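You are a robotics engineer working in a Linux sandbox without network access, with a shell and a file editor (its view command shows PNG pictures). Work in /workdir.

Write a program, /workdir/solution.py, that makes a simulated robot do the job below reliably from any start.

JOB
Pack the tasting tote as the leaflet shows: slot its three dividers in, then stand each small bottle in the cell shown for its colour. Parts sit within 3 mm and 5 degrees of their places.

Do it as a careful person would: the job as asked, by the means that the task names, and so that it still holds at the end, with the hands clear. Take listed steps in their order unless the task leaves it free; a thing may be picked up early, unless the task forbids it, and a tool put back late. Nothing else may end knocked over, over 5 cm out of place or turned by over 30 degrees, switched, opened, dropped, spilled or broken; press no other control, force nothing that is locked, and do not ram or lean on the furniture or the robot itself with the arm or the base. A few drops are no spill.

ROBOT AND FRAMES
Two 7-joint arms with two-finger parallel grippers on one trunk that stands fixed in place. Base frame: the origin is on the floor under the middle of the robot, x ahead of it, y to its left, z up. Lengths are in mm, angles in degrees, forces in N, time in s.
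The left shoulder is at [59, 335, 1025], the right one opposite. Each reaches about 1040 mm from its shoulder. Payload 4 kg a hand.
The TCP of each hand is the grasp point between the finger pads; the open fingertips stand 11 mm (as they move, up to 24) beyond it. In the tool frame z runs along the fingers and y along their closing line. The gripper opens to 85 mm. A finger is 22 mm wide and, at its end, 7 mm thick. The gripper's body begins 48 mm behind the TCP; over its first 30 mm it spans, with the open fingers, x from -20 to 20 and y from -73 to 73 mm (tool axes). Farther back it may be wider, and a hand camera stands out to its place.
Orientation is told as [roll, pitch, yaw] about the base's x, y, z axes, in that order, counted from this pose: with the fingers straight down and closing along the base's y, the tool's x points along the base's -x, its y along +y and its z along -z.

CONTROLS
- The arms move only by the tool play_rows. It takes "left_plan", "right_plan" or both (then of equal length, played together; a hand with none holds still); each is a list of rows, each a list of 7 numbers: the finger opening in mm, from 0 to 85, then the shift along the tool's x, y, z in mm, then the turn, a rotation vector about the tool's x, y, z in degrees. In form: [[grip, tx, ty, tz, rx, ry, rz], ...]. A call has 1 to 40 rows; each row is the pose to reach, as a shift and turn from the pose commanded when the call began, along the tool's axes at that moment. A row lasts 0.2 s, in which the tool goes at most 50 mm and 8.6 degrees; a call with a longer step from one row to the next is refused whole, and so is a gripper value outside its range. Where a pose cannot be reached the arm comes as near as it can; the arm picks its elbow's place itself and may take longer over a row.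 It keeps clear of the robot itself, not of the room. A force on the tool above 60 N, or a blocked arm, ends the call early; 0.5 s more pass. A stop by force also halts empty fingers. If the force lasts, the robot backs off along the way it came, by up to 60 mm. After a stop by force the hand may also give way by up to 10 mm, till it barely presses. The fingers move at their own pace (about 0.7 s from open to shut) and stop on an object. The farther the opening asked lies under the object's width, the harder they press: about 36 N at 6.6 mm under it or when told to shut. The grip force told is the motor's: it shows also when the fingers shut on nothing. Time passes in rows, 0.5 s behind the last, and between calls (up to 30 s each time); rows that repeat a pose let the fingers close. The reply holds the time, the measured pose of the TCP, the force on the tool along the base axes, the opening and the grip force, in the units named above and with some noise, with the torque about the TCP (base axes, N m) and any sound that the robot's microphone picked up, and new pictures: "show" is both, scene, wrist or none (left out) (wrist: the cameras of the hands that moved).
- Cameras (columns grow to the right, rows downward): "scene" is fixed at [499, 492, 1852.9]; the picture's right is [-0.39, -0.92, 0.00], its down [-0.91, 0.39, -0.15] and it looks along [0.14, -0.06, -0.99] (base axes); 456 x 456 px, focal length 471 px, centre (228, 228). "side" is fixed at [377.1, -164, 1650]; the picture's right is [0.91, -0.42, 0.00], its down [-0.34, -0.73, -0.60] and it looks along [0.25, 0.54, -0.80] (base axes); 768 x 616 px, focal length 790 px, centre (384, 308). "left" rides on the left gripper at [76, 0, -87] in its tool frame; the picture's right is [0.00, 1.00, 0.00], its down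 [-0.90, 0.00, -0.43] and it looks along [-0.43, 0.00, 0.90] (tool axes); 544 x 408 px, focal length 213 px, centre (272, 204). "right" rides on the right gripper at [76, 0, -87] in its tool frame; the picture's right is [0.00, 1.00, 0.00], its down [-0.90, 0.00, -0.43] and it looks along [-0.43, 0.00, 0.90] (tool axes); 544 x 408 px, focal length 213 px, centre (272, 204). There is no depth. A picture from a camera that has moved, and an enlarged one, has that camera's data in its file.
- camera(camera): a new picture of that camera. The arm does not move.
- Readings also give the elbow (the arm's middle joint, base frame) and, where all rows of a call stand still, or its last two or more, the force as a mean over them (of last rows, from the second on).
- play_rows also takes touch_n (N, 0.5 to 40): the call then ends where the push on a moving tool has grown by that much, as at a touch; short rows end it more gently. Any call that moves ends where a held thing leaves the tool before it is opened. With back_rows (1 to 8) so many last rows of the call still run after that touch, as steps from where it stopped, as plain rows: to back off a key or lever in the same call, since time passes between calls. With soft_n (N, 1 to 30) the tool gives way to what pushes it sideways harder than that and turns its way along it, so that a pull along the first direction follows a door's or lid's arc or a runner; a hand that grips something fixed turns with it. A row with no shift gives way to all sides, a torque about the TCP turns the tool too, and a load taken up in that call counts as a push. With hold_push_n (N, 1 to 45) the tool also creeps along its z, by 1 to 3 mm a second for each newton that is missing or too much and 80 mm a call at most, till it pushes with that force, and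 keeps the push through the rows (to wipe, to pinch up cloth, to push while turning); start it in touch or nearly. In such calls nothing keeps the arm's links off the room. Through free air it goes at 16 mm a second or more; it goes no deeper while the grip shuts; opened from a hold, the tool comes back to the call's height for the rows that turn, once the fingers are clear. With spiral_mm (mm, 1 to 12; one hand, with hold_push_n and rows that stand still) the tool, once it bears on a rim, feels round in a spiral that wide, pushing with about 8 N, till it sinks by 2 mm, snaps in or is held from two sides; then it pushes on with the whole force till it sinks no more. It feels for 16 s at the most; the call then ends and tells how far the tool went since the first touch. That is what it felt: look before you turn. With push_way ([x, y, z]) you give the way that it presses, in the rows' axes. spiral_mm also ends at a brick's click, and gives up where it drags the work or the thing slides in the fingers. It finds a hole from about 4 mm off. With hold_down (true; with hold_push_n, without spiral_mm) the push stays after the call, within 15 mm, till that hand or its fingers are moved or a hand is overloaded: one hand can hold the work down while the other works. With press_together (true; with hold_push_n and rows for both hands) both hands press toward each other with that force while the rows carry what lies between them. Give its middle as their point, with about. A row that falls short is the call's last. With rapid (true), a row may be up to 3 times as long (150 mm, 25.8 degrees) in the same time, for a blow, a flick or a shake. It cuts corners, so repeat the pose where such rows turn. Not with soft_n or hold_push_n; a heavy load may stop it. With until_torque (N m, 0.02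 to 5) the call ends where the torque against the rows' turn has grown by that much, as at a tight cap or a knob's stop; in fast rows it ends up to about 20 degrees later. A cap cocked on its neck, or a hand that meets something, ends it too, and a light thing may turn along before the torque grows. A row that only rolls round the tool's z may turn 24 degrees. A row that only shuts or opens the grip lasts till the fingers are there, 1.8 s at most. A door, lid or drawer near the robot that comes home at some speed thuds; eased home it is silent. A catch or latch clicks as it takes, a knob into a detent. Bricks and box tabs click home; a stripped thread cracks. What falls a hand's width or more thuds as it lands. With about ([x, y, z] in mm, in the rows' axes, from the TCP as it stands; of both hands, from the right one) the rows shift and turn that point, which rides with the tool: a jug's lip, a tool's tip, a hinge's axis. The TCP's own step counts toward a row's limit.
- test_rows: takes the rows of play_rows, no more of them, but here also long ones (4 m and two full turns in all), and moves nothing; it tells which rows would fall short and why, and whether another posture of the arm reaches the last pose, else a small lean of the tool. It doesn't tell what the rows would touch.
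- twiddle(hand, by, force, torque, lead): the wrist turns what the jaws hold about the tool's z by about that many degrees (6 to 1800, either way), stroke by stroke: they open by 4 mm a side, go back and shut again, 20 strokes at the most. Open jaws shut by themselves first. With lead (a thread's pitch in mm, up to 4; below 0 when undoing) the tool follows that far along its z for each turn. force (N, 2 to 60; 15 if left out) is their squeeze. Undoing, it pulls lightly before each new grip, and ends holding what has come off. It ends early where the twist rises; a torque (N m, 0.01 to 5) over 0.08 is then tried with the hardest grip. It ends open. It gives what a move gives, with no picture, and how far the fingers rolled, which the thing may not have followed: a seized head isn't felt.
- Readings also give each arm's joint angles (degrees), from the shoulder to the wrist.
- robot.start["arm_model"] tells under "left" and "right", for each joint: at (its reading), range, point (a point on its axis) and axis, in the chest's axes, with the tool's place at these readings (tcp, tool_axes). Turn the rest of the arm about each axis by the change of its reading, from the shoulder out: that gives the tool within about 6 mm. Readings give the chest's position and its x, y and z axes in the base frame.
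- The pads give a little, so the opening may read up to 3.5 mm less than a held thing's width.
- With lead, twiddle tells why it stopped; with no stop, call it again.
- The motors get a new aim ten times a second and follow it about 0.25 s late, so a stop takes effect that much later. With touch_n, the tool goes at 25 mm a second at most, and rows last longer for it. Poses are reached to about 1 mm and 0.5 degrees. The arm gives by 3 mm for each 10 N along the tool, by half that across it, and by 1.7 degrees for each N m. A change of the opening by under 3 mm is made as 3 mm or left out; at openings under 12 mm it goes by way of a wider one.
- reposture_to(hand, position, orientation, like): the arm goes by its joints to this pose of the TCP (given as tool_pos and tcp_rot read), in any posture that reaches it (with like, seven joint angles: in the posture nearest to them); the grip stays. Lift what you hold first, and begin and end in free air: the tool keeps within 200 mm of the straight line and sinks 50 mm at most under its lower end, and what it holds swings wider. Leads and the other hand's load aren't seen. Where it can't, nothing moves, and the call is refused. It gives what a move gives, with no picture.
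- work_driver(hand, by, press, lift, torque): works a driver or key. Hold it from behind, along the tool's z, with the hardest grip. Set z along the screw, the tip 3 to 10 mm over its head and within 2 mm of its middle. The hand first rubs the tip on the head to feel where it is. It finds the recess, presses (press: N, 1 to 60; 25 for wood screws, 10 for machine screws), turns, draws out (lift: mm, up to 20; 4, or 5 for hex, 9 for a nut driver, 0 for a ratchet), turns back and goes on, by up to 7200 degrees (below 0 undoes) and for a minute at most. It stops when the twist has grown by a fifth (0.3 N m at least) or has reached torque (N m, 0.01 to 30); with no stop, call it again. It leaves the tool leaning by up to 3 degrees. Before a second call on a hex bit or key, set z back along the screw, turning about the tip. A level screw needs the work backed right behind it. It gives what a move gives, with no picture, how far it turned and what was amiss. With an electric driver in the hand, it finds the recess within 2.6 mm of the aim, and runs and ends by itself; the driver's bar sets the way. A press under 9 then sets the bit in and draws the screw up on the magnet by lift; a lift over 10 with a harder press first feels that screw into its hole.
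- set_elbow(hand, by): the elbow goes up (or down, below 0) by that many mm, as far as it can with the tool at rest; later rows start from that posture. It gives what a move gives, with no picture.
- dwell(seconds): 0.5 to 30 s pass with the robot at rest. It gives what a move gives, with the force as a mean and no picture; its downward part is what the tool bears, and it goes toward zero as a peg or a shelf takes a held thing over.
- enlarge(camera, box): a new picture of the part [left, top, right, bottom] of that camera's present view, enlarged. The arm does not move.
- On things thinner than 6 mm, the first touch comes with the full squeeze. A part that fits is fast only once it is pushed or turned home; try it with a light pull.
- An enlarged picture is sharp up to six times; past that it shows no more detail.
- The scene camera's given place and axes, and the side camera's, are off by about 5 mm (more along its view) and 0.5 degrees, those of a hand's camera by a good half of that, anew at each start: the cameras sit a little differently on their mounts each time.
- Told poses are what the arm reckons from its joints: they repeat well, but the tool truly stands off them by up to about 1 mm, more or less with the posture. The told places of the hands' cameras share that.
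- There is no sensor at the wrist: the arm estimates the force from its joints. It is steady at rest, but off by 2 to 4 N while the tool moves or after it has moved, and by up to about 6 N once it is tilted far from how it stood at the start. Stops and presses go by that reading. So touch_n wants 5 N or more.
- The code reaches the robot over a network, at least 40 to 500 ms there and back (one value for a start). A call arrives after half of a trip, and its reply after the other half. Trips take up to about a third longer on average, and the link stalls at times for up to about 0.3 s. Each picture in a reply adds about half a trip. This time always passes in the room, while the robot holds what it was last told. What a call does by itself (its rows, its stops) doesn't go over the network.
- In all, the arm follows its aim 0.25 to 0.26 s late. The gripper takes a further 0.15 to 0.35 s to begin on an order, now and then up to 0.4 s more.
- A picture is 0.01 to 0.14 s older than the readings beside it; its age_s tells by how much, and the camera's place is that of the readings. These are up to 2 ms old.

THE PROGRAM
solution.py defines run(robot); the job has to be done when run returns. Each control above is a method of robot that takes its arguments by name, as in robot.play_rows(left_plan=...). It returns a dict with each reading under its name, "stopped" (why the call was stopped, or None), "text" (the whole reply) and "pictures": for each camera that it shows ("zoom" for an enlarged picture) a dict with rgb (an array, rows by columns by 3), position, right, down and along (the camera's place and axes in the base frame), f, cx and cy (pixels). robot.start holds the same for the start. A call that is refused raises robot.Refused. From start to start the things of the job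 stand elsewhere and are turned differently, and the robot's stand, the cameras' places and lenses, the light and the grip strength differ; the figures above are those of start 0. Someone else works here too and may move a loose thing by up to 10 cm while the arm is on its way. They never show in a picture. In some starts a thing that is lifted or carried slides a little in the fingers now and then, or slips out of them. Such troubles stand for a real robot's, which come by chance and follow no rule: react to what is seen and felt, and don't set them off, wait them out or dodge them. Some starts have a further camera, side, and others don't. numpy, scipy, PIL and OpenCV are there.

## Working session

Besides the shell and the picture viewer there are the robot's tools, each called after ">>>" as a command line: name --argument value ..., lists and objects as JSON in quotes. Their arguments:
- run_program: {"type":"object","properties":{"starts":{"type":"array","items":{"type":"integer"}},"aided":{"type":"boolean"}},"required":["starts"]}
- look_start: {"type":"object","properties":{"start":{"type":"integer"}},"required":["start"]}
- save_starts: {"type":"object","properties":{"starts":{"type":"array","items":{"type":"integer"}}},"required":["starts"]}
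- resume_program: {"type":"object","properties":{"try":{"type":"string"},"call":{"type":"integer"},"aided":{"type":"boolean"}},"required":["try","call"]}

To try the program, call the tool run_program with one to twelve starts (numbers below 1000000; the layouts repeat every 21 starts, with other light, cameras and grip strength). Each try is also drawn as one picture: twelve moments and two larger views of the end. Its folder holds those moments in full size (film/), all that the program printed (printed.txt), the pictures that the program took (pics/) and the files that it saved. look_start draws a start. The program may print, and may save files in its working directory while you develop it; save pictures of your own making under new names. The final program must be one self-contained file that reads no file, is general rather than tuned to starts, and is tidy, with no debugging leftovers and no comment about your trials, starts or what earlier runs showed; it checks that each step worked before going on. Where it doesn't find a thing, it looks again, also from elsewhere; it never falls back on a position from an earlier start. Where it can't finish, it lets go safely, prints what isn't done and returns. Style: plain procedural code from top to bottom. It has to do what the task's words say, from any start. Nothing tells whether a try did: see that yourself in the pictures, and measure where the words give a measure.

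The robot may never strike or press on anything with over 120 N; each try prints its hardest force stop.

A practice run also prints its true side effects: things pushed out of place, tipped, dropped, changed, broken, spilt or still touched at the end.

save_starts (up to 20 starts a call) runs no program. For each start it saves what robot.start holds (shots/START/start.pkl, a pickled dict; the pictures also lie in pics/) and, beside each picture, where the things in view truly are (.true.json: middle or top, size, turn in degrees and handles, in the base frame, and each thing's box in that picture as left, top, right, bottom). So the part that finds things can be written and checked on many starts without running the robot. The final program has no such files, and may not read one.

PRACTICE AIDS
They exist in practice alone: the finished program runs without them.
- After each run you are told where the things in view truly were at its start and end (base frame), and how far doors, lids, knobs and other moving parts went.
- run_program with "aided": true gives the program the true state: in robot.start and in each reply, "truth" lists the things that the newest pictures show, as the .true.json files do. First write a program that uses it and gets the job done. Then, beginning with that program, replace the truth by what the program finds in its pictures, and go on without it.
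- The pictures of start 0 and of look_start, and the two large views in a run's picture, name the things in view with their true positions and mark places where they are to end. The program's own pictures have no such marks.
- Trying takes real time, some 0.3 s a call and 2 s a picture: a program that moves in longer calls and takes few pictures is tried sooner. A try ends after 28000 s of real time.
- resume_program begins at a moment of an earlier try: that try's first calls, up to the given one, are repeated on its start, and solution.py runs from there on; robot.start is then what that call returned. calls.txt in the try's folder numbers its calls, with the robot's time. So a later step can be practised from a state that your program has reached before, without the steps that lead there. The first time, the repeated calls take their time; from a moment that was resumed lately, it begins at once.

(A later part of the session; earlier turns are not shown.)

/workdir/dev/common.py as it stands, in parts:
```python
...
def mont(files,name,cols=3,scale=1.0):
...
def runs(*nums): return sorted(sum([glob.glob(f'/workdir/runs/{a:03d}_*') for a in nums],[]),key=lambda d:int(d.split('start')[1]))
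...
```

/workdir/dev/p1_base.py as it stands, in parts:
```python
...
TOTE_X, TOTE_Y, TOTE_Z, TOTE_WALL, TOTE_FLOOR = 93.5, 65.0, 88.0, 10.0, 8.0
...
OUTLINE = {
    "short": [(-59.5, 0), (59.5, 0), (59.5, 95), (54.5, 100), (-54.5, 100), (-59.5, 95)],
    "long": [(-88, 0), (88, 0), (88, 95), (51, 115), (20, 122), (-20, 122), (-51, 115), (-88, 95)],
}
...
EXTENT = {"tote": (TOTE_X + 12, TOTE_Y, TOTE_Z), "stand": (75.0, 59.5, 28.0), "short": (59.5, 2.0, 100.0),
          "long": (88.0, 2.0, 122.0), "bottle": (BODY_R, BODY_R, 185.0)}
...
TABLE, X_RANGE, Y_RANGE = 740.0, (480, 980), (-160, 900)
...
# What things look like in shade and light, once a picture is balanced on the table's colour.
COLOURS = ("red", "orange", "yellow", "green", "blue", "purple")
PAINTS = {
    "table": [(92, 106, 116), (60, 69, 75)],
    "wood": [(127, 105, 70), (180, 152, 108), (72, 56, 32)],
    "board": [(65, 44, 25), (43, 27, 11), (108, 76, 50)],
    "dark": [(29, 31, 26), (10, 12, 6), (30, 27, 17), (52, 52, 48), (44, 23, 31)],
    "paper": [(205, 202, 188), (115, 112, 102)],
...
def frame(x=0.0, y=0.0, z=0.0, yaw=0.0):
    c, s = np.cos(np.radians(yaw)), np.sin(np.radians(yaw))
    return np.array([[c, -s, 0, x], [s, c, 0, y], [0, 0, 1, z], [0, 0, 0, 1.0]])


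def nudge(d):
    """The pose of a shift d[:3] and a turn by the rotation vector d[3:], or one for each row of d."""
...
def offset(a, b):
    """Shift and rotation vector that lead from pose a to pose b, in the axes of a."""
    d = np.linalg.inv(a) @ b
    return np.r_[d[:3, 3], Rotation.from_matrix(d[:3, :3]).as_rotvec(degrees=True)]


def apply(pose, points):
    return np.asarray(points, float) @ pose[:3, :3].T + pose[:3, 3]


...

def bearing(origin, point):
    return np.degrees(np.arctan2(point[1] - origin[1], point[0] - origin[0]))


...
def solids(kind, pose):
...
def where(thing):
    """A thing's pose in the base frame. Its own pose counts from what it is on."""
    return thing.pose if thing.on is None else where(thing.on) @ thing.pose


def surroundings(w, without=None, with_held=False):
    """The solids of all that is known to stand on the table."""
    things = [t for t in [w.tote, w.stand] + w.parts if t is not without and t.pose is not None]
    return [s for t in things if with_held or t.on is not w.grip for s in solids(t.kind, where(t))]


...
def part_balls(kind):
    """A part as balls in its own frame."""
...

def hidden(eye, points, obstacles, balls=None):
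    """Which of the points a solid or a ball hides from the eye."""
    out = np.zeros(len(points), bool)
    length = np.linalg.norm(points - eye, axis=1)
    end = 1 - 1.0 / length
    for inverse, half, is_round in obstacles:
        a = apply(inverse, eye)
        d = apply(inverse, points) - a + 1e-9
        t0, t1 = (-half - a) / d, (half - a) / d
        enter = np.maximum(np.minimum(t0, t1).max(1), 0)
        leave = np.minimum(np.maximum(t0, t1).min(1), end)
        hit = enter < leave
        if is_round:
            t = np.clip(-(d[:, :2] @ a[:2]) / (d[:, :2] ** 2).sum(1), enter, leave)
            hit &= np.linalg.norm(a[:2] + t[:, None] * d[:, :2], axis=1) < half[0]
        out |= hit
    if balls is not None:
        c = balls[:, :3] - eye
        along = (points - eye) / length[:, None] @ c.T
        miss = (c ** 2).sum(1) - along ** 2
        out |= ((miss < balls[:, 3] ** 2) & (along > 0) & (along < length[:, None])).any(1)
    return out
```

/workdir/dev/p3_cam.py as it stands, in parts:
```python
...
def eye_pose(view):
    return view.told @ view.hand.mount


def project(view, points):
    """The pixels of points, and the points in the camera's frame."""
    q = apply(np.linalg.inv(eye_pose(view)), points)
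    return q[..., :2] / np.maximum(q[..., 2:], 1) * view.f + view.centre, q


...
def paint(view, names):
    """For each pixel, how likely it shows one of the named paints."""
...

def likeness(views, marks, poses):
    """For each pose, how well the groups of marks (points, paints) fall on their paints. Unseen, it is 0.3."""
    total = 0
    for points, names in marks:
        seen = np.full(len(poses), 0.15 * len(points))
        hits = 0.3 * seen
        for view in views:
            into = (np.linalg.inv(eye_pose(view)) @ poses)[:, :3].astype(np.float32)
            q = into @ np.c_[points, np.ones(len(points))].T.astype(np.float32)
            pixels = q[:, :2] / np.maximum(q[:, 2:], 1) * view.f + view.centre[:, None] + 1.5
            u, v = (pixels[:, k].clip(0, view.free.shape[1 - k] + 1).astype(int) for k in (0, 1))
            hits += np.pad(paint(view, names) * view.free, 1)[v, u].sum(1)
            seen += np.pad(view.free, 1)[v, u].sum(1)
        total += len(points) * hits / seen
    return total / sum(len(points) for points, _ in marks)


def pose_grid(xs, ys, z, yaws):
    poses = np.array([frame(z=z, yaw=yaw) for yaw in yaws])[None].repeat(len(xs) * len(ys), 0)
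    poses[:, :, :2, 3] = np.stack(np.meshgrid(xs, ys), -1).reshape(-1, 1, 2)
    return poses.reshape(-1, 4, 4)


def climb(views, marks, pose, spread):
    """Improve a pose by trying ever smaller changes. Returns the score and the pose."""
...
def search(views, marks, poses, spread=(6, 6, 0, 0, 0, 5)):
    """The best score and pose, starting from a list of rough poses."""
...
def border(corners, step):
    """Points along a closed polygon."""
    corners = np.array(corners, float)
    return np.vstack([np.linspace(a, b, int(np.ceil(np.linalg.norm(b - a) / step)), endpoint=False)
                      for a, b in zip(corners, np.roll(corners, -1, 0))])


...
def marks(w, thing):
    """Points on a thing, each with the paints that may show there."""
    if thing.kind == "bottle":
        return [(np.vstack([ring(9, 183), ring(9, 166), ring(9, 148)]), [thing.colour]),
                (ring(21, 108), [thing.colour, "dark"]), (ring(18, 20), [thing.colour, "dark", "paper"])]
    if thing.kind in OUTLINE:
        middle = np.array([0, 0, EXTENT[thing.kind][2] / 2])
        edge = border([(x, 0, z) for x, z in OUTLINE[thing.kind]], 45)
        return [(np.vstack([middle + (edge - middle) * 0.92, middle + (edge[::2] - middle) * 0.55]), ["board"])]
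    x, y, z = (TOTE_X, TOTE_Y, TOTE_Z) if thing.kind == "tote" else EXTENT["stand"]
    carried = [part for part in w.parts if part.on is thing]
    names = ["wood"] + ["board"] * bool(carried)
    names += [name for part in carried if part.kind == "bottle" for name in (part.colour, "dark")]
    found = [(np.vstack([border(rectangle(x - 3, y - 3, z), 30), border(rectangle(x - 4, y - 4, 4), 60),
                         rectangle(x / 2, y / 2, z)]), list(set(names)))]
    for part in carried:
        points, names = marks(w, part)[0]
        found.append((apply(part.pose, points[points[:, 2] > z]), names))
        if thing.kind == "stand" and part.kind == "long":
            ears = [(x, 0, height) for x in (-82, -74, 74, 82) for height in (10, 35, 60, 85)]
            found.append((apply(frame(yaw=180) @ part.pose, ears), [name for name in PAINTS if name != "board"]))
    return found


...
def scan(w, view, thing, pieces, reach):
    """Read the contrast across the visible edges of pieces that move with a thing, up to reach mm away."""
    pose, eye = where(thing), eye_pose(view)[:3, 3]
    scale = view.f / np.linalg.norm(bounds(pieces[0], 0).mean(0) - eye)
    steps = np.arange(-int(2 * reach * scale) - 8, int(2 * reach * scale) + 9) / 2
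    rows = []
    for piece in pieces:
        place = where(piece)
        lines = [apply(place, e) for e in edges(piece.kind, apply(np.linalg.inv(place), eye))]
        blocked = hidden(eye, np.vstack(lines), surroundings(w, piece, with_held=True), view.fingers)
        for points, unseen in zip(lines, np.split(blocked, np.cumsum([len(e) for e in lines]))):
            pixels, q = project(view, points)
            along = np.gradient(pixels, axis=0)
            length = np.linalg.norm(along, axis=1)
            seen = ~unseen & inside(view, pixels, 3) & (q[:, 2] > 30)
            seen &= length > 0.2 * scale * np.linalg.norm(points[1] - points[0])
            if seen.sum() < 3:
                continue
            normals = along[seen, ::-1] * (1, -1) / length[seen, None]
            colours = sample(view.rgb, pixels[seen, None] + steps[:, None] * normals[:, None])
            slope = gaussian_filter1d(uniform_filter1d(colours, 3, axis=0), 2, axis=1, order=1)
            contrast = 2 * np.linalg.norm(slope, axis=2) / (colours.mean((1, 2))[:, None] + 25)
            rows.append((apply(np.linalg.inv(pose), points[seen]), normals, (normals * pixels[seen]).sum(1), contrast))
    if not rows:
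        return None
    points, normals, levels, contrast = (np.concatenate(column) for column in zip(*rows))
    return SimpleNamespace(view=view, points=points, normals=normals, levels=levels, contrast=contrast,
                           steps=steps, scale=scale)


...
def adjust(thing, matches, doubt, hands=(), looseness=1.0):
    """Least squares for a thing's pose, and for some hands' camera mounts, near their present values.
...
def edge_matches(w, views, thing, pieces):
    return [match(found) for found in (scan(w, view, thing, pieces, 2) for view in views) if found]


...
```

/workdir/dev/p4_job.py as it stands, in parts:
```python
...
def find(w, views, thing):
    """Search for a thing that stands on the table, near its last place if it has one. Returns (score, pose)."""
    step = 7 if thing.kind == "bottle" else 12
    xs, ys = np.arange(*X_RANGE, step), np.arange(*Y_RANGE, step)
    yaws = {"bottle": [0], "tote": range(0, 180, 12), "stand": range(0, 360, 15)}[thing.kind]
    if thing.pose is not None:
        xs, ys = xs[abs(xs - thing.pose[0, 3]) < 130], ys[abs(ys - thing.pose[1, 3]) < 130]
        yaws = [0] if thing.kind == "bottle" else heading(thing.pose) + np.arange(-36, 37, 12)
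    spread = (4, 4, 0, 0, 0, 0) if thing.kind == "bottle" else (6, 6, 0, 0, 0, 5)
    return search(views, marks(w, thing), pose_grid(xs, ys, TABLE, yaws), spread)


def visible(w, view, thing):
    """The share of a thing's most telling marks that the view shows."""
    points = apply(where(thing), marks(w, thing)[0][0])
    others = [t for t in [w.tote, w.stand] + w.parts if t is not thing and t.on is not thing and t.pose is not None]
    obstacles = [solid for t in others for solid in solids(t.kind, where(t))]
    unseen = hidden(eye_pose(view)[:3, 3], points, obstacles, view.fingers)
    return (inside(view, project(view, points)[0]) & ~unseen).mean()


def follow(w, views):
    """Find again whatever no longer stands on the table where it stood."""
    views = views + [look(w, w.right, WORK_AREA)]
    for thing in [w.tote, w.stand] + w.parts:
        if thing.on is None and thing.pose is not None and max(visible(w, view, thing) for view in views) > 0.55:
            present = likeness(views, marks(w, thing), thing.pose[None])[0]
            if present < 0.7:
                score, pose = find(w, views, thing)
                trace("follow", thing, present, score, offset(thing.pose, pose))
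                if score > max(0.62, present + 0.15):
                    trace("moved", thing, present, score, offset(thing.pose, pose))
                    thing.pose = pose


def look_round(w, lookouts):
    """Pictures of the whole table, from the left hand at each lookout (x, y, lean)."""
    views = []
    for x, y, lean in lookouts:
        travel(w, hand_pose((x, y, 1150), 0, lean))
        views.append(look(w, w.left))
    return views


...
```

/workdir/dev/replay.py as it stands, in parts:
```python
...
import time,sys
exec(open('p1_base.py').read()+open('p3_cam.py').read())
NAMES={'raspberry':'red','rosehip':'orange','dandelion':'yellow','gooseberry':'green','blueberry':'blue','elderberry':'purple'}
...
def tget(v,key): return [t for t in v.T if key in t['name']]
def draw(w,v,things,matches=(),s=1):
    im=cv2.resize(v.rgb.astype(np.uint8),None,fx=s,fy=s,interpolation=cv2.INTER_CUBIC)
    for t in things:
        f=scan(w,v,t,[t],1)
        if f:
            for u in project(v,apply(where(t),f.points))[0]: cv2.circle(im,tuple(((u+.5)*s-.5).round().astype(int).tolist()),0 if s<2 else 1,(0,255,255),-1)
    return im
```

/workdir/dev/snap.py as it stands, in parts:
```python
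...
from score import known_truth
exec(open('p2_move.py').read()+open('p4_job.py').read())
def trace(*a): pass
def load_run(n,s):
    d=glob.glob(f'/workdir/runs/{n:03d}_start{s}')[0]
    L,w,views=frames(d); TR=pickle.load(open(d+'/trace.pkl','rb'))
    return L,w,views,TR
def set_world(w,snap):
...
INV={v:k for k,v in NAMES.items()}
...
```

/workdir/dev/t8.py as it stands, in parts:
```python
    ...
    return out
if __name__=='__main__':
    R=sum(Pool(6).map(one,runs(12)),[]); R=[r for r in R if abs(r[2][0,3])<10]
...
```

View /workdir/dev/m.png

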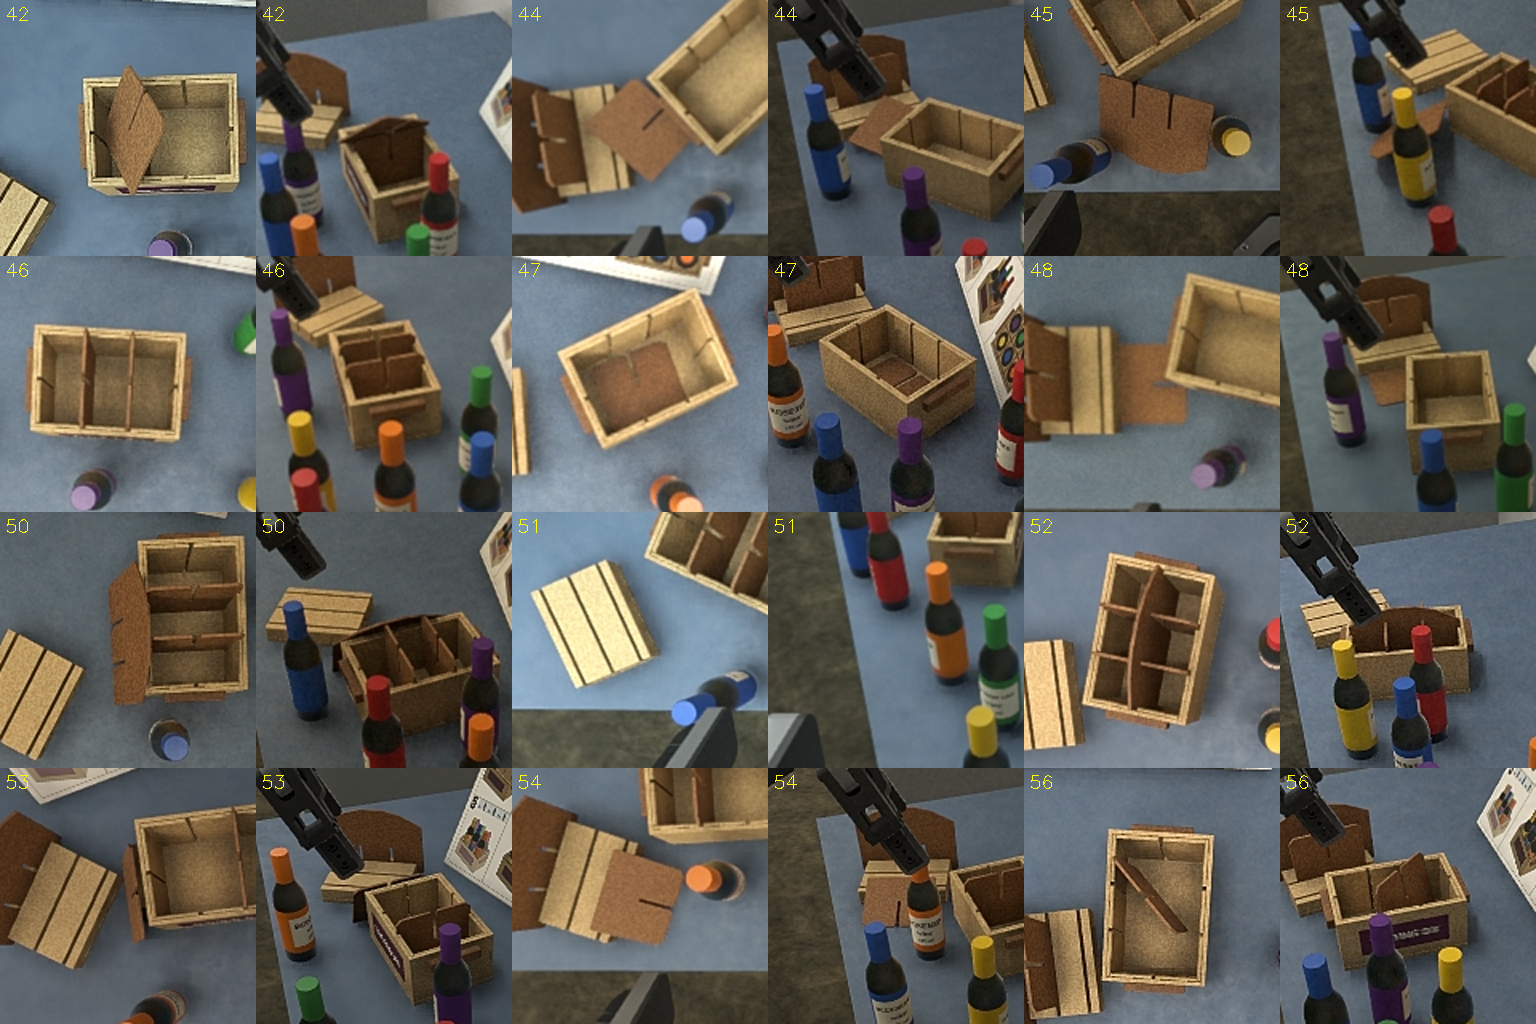

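```bash
cd /workdir/dev; cat > ed.py <<'EOF'
def sub(f,a,b,cnt=1):
    s=open(f).read(); assert s.count(a)>=1,(f,a); open(f,'w').write(s.replace(a,b,cnt))
def cut(f,a,b,new=''):
    s=open(f).read(); i=s.index(a); j=len(s) if b is None else s.index(b,i); open(f,'w').write(s[:i]+new+s[j:])
EOF
python - <<'EOF'
from ed import *
cut('p1_base.py','def hidden',None,'''def ranges(eye, rays, obstacles):
    """How many times its own length each ray goes from the eye before it meets a solid."""
    nearest = np.full(len(rays), 1e6)
    for inverse, half, is_round in obstacles:
        a, d = apply(inverse, eye), inverse[:3, :3] @ rays.T + 1e-9
        t0, t1 = (-half - a)[:, None] / d, (half - a)[:, None] / d
        enter, leave = np.maximum(np.minimum(t0, t1).max(0), 0), np.maximum(t0, t1).min(0)
        hit = enter < leave
        if is_round:
            enter = np.clip(-(a[:2] @ d[:2]) / (d[:2] ** 2).sum(0), enter, leave)
            hit &= np.hypot(*(a[:2, None] + enter * d[:2])) < half[0]
        nearest[hit] = np.minimum(nearest, enter)[hit]
    return nearest


def hidden(eye, points, obstacles, balls):
    """Which of the points a solid or a ball hides from the eye."""
    length = np.linalg.norm(points - eye, axis=1)
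    centres = balls[:, :3] - eye
    along = (points - eye) / length[:, None] @ centres.T
    crossed = ((centres ** 2).sum(1) - along ** 2 < balls[:, 3] ** 2) & (along > 0) & (along < length[:, None])
    return crossed.any(1) | (ranges(eye, points - eye, obstacles) < 1 - 1 / length)
''')
f='p3_cam.py'
cut(f,'def likeness','def pose_grid','''def screen(w, views, thing):
    """Note for each pixel how far a thing can be told there: others may hide it, or look like it."""
    others = [t for t in known(w) if t is not thing and t.on is not thing and t.on is not w.grip]
    alike = [t for t in others if MATERIAL[t.kind] == MATERIAL[thing.kind] != "glass"]
    for view in views:
        eye, (height, width) = eye_pose(view), view.free.shape
        pixels = np.stack(np.meshgrid(np.arange(1, width, 3), np.arange(1, height, 3)), -1)
        rays = np.insert((pixels.reshape(-1, 2) - view.centre) / view.f, 2, 1, axis=1) @ eye[:3, :3].T
        depth, twin = (ranges(eye[:3, 3], rays, [s for t in things for s in solids(t.kind, where(t))])
                       .reshape(pixels.shape[:2]) for things in (others, alike))
        depth = cv2.erode(depth * (twin > 1e5), np.ones((3, 3)))
        view.limit = np.pad(cv2.resize(depth, (width, height), interpolation=cv2.INTER_NEAREST) * view.free, 1)


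def likeness(views, marks, poses):
    """For each pose, how well the groups of marks (points, paints) fall on their paints. Unseen, it is 0.3."""
    total = 0
    for points, names in marks:
        hits = seen = 0
        for view in views:
            into = (np.linalg.inv(eye_pose(view)) @ poses)[:, :3].astype(np.float32)
            q = into @ np.c_[points, np.ones(len(points))].T.astype(np.float32)
            pixels = q[:, :2] / np.maximum(q[:, 2:], 1) * view.f + view.centre[:, None] + 1.5
            u, v = (pixels[:, k].clip(0, view.limit.shape[1 - k] - 1).astype(int) for k in (0, 1))
            shown = (0 < q[:, 2]) & (q[:, 2] < view.limit[v, u])
            hits = hits + (np.pad(paint(view, names), 1)[v, u] * shown).sum(1)
            seen = seen + shown.sum(1)
        unseen = np.maximum(0.5 * len(views) * len(points) - seen, 0)
        total += len(points) * (hits + 0.3 * unseen) / (seen + unseen)
    return total / sum(len(points) for points, _ in marks)


''')
sub('p1_base.py','''def surroundings(w, without=None, with_held=False):
    """The solids of all that is known to stand on the table."""
    things = [t for t in [w.tote, w.stand] + w.parts if t is not without and t.pose is not None]
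    return [s for t in things if with_held or t.on is not w.grip for s in solids(t.kind, where(t))]
''','''def known(w):
    return [t for t in [w.tote, w.stand] + w.parts if t.pose is not None and (t.on is None or t.on.pose is not None)]


def surroundings(w, without=None):
    """The solids of all things whose place is known."""
    return [solid for t in known(w) if t is not without for solid in solids(t.kind, where(t))]
''')
sub(f,', with_held=True','')
sub('p1_base.py','COLOURS = (','MATERIAL = {"tote": "wood", "stand": "wood", "short": "board", "long": "board", "bottle": "glass"}\nCOLOURS = (')
cut(f,'''        middle = np.array([0, 0, EXTENT''','''    x, y, z = (TOTE_X, TOTE_Y, TOTE_Z) if thing.kind == "tote" else EXTENT["stand"]
    carried''','''        middle = np.array([0, 0, EXTENT[thing.kind][2] / 2])
        edge = border([(x, 0, z) for x, z in OUTLINE[thing.kind]], 35) - middle
        return [(middle + np.vstack([edge * 0.9, edge[::2] * 0.55]), ["board"]),
                (middle + edge * 1.15, [name for name in PAINTS if name != "board"])]
''')
sub(f,'''        points, names = marks(w, part)[0]
''','''        points, names = marks(w, part)[0]
''')
f='p4_job.py'
cut(f,'def visible','def look_round','''def follow(w, views):
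    """Find again whatever no longer stands on the table where it stood."""
    for thing in known(w):
        if thing.on is None and upright(thing.pose):
            score, pose = find(w, views, thing)
            present = likeness(views, marks(w, thing), thing.pose[None])[0]
            if score > max(0.65, present + 0.15):
                trace("moved", thing, present, score, offset(thing.pose, pose))
                thing.pose = pose


''')
sub(f,'''    return search(views, marks(w, thing), pose_grid''','''    screen(w, views, thing)
    return search(views, marks(w, thing), pose_grid''')
sub('p1_base.py','def bearing(','''def upright(pose):
    return pose[2, 2] > 0.99


def bearing(''')
EOF
cat > t12.py <<'EOF'
from snap import *
from multiprocessing import Pool
def scatter(kind, around, count):
    random=np.random.default_rng(0)
    poses=np.tile(np.eye(4),(count,1,1)); poses[:,:3,:3]=Rotation.random(count,random).as_matrix()
    poses[:,:3,3]=random.uniform((around[0]-200,around[1]-250,TABLE),(around[0]+200,around[1]+250,TABLE+170),(count,3))
    poses=poses@frame(z=-EXTENT[kind][2]/2)
    low=(poses[:,2,:3]@part_balls(kind)[:,:3].T).min(1)+poses[:,2,3]
    return poses[(low>TABLE-10)&(low<TABLE+120)]
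def one(d):
    s=int(d.split('start')[1]); L,w,views,TR=load_run(int(sys.argv[1]),s)
    dr=[t for t in TR if t['label']=='DROP'][0]; name=dr['part']; key=INV.get(name.split()[0],name)
    set_world(w,dr['world']); idx=[v[1] for v in dr['world']['things'].values()].index('grip')-2; p=w.parts[idx]
    vs=[v for v in views if v.i>dr['call']][:int(sys.argv[2])]
    t=max(tget(vs[-1],key),key=lambda t:t['tilt']*10+(-t['centre'][1]/100))
    t0=time.time(); screen(w,vs,p); t1=time.time()
    around=(where(p)[:2,3]+w.tote.pose[:2,3])/2
    mid=frame(z=EXTENT[p.kind][2]/2); M=[(apply(np.linalg.inv(mid),pts),n) for pts,n in marks(w,p)]
    P=scatter(p.kind,around,150000)@mid
    sc=likeness(vs,M,P); t2=time.time()
    found=[climb(vs,M,P[k],np.array([10,10,10,12,12,12.])) for k in np.argsort(sc)[-12:]]
    best=max(found,key=lambda f:f[0])
    found=[climb(vs,M,best[1]@nudge([0,0,0,0,a,0]),np.array([5,5,5,6,6,6.])) for a in (0,90,180,270)]
    found=[(f[0],f[1]@np.linalg.inv(mid)) for f in found]; t3=time.time()
    sh=[]
    for f in found:
        p.on=None; p.pose=f[1]
        for _ in range(4): share=adjust(p,edge_matches(w,vs,p,[p]),np.full(6,2.))
        sh.append((round(f[0],2),round(share,2),round(np.degrees(np.arccos(p.pose[2,2]))),round(np.linalg.norm(apply(p.pose,mid[:3,3])-t['centre'])),p.pose))
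    print(s,name[:5],'tilt',t['tilt'],[tuple(map(float,x[:4])) for x in sh],np.round(np.diff([t0,t1,t2,t3]),1))
    p.pose=max(sh,key=lambda x:x[0]+x[1])[4]; v=vs[1]; im=draw(w,v,[p],s=2); c=(project(v,t['centre'])[0]*2).astype(int); x0,y0=np.clip(c-150,0,(788,516))
    return im[y0:y0+300,x0:x0+300]
if __name__=='__main__': mont(Pool(2).map(one,runs(int(sys.argv[1]))),'m.png',6)
EOF
time python t12.py 16 4
```

```text
42 short tilt 54 [(0.74, 0.56, 124.0, 2.0), (0.69, 0.45, 124.0, 6.0), (0.73, 0.56, 58.0, 2.0), (0.67, 0.44, 58.0, 9.0)] [0.1 1.7 0.6]
44 short tilt 102 [(0.69, 0.75, 105.0, 2.0), (0.64, 0.35, 75.0, 9.0), (0.69, 0.61, 76.0, 2.0), (0.66, 0.44, 102.0, 14.0)] [0.1 1.7 0.5]
47 short tilt 90 [(0.85, 0.42, 94.0, 20.0), (0.76, 0.44, 94.0, 21.0), (0.82, 0.41, 85.0, 23.0), (0.79, 0.43, 80.0, 22.0)] [0.1 1.6 0.5]
48 short tilt 90 [(0.83, 0.43, 87.0, 43.0), (0.8, 0.49, 130.0, 29.0), (0.82, 0.44, 97.0, 41.0), (0.75, 0.5, 56.0, 37.0)] [0.1 1.6 0.5]
52 long  tilt 0 [(0.83, 0.81, 1.0, 1.0), (0.68, 0.35, 67.0, 17.0), (0.78, 0.55, 178.0, 2.0), (0.68, 0.33, 97.0, 19.0)] [0.1 1.8 0.5]
53 short tilt 26 [(0.72, 0.69, 29.0, 2.0), (0.67, 0.57, 90.0, 12.0), (0.71, 0.64, 151.0, 4.0), (0.69, 0.55, 91.0, 10.0)] [0.1 1.6 0.5]
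45 long  tilt 112 [(0.78, 0.48, 69.0, 3.0), (0.7, 0.32, 74.0, 30.0), (0.83, 0.8, 113.0, 2.0), (0.7, 0.29, 106.0, 25.0)] [0.1 1.9 0.6]
46 short tilt 0 [(0.8, 0.65, 3.0, 7.0), (0.73, 0.46, 103.0, 6.0), (0.8, 0.65, 179.0, 8.0), (0.73, 0.47, 79.0, 8.0)] [0.1 2.  0.6]
50 long  tilt 26 [(0.77, 0.45, 153.0, 6.0), (0.63, 0.42, 94.0, 18.0), (0.79, 0.8, 26.0, 1.0), (0.66, 0.38, 84.0, 14.0)] [0.1 1.7 0.6]
51 long  tilt 90 [(0.59, 0.28, 76.0, 1050.0), (0.52, 0.31, 113.0, 1026.0), (0.59, 0.33, 105.0, 1039.0), (0.53, 0.28, 64.0, 1025.0)] [0.1 1.7 0.5]
54 short tilt 112 [(0.71, 0.85, 111.0, 3.0), (0.61, 0.46, 99.0, 13.0), (0.69, 0.76, 68.0, 3.0), (0.62, 0.41, 91.0, 17.0)] [0.1 1.7 0.7]
56 short tilt 11 [(0.8, 0.69, 169.0, 4.0), (0.72, 0.42, 96.0, 6.0), (0.79, 0.74, 11.0, 4.0), (0.7, 0.48, 88.0, 10.0)] [0.1 1.7 0.5]
real	0m20.197s
user	0m35.693s
sys	0m1.729s
```

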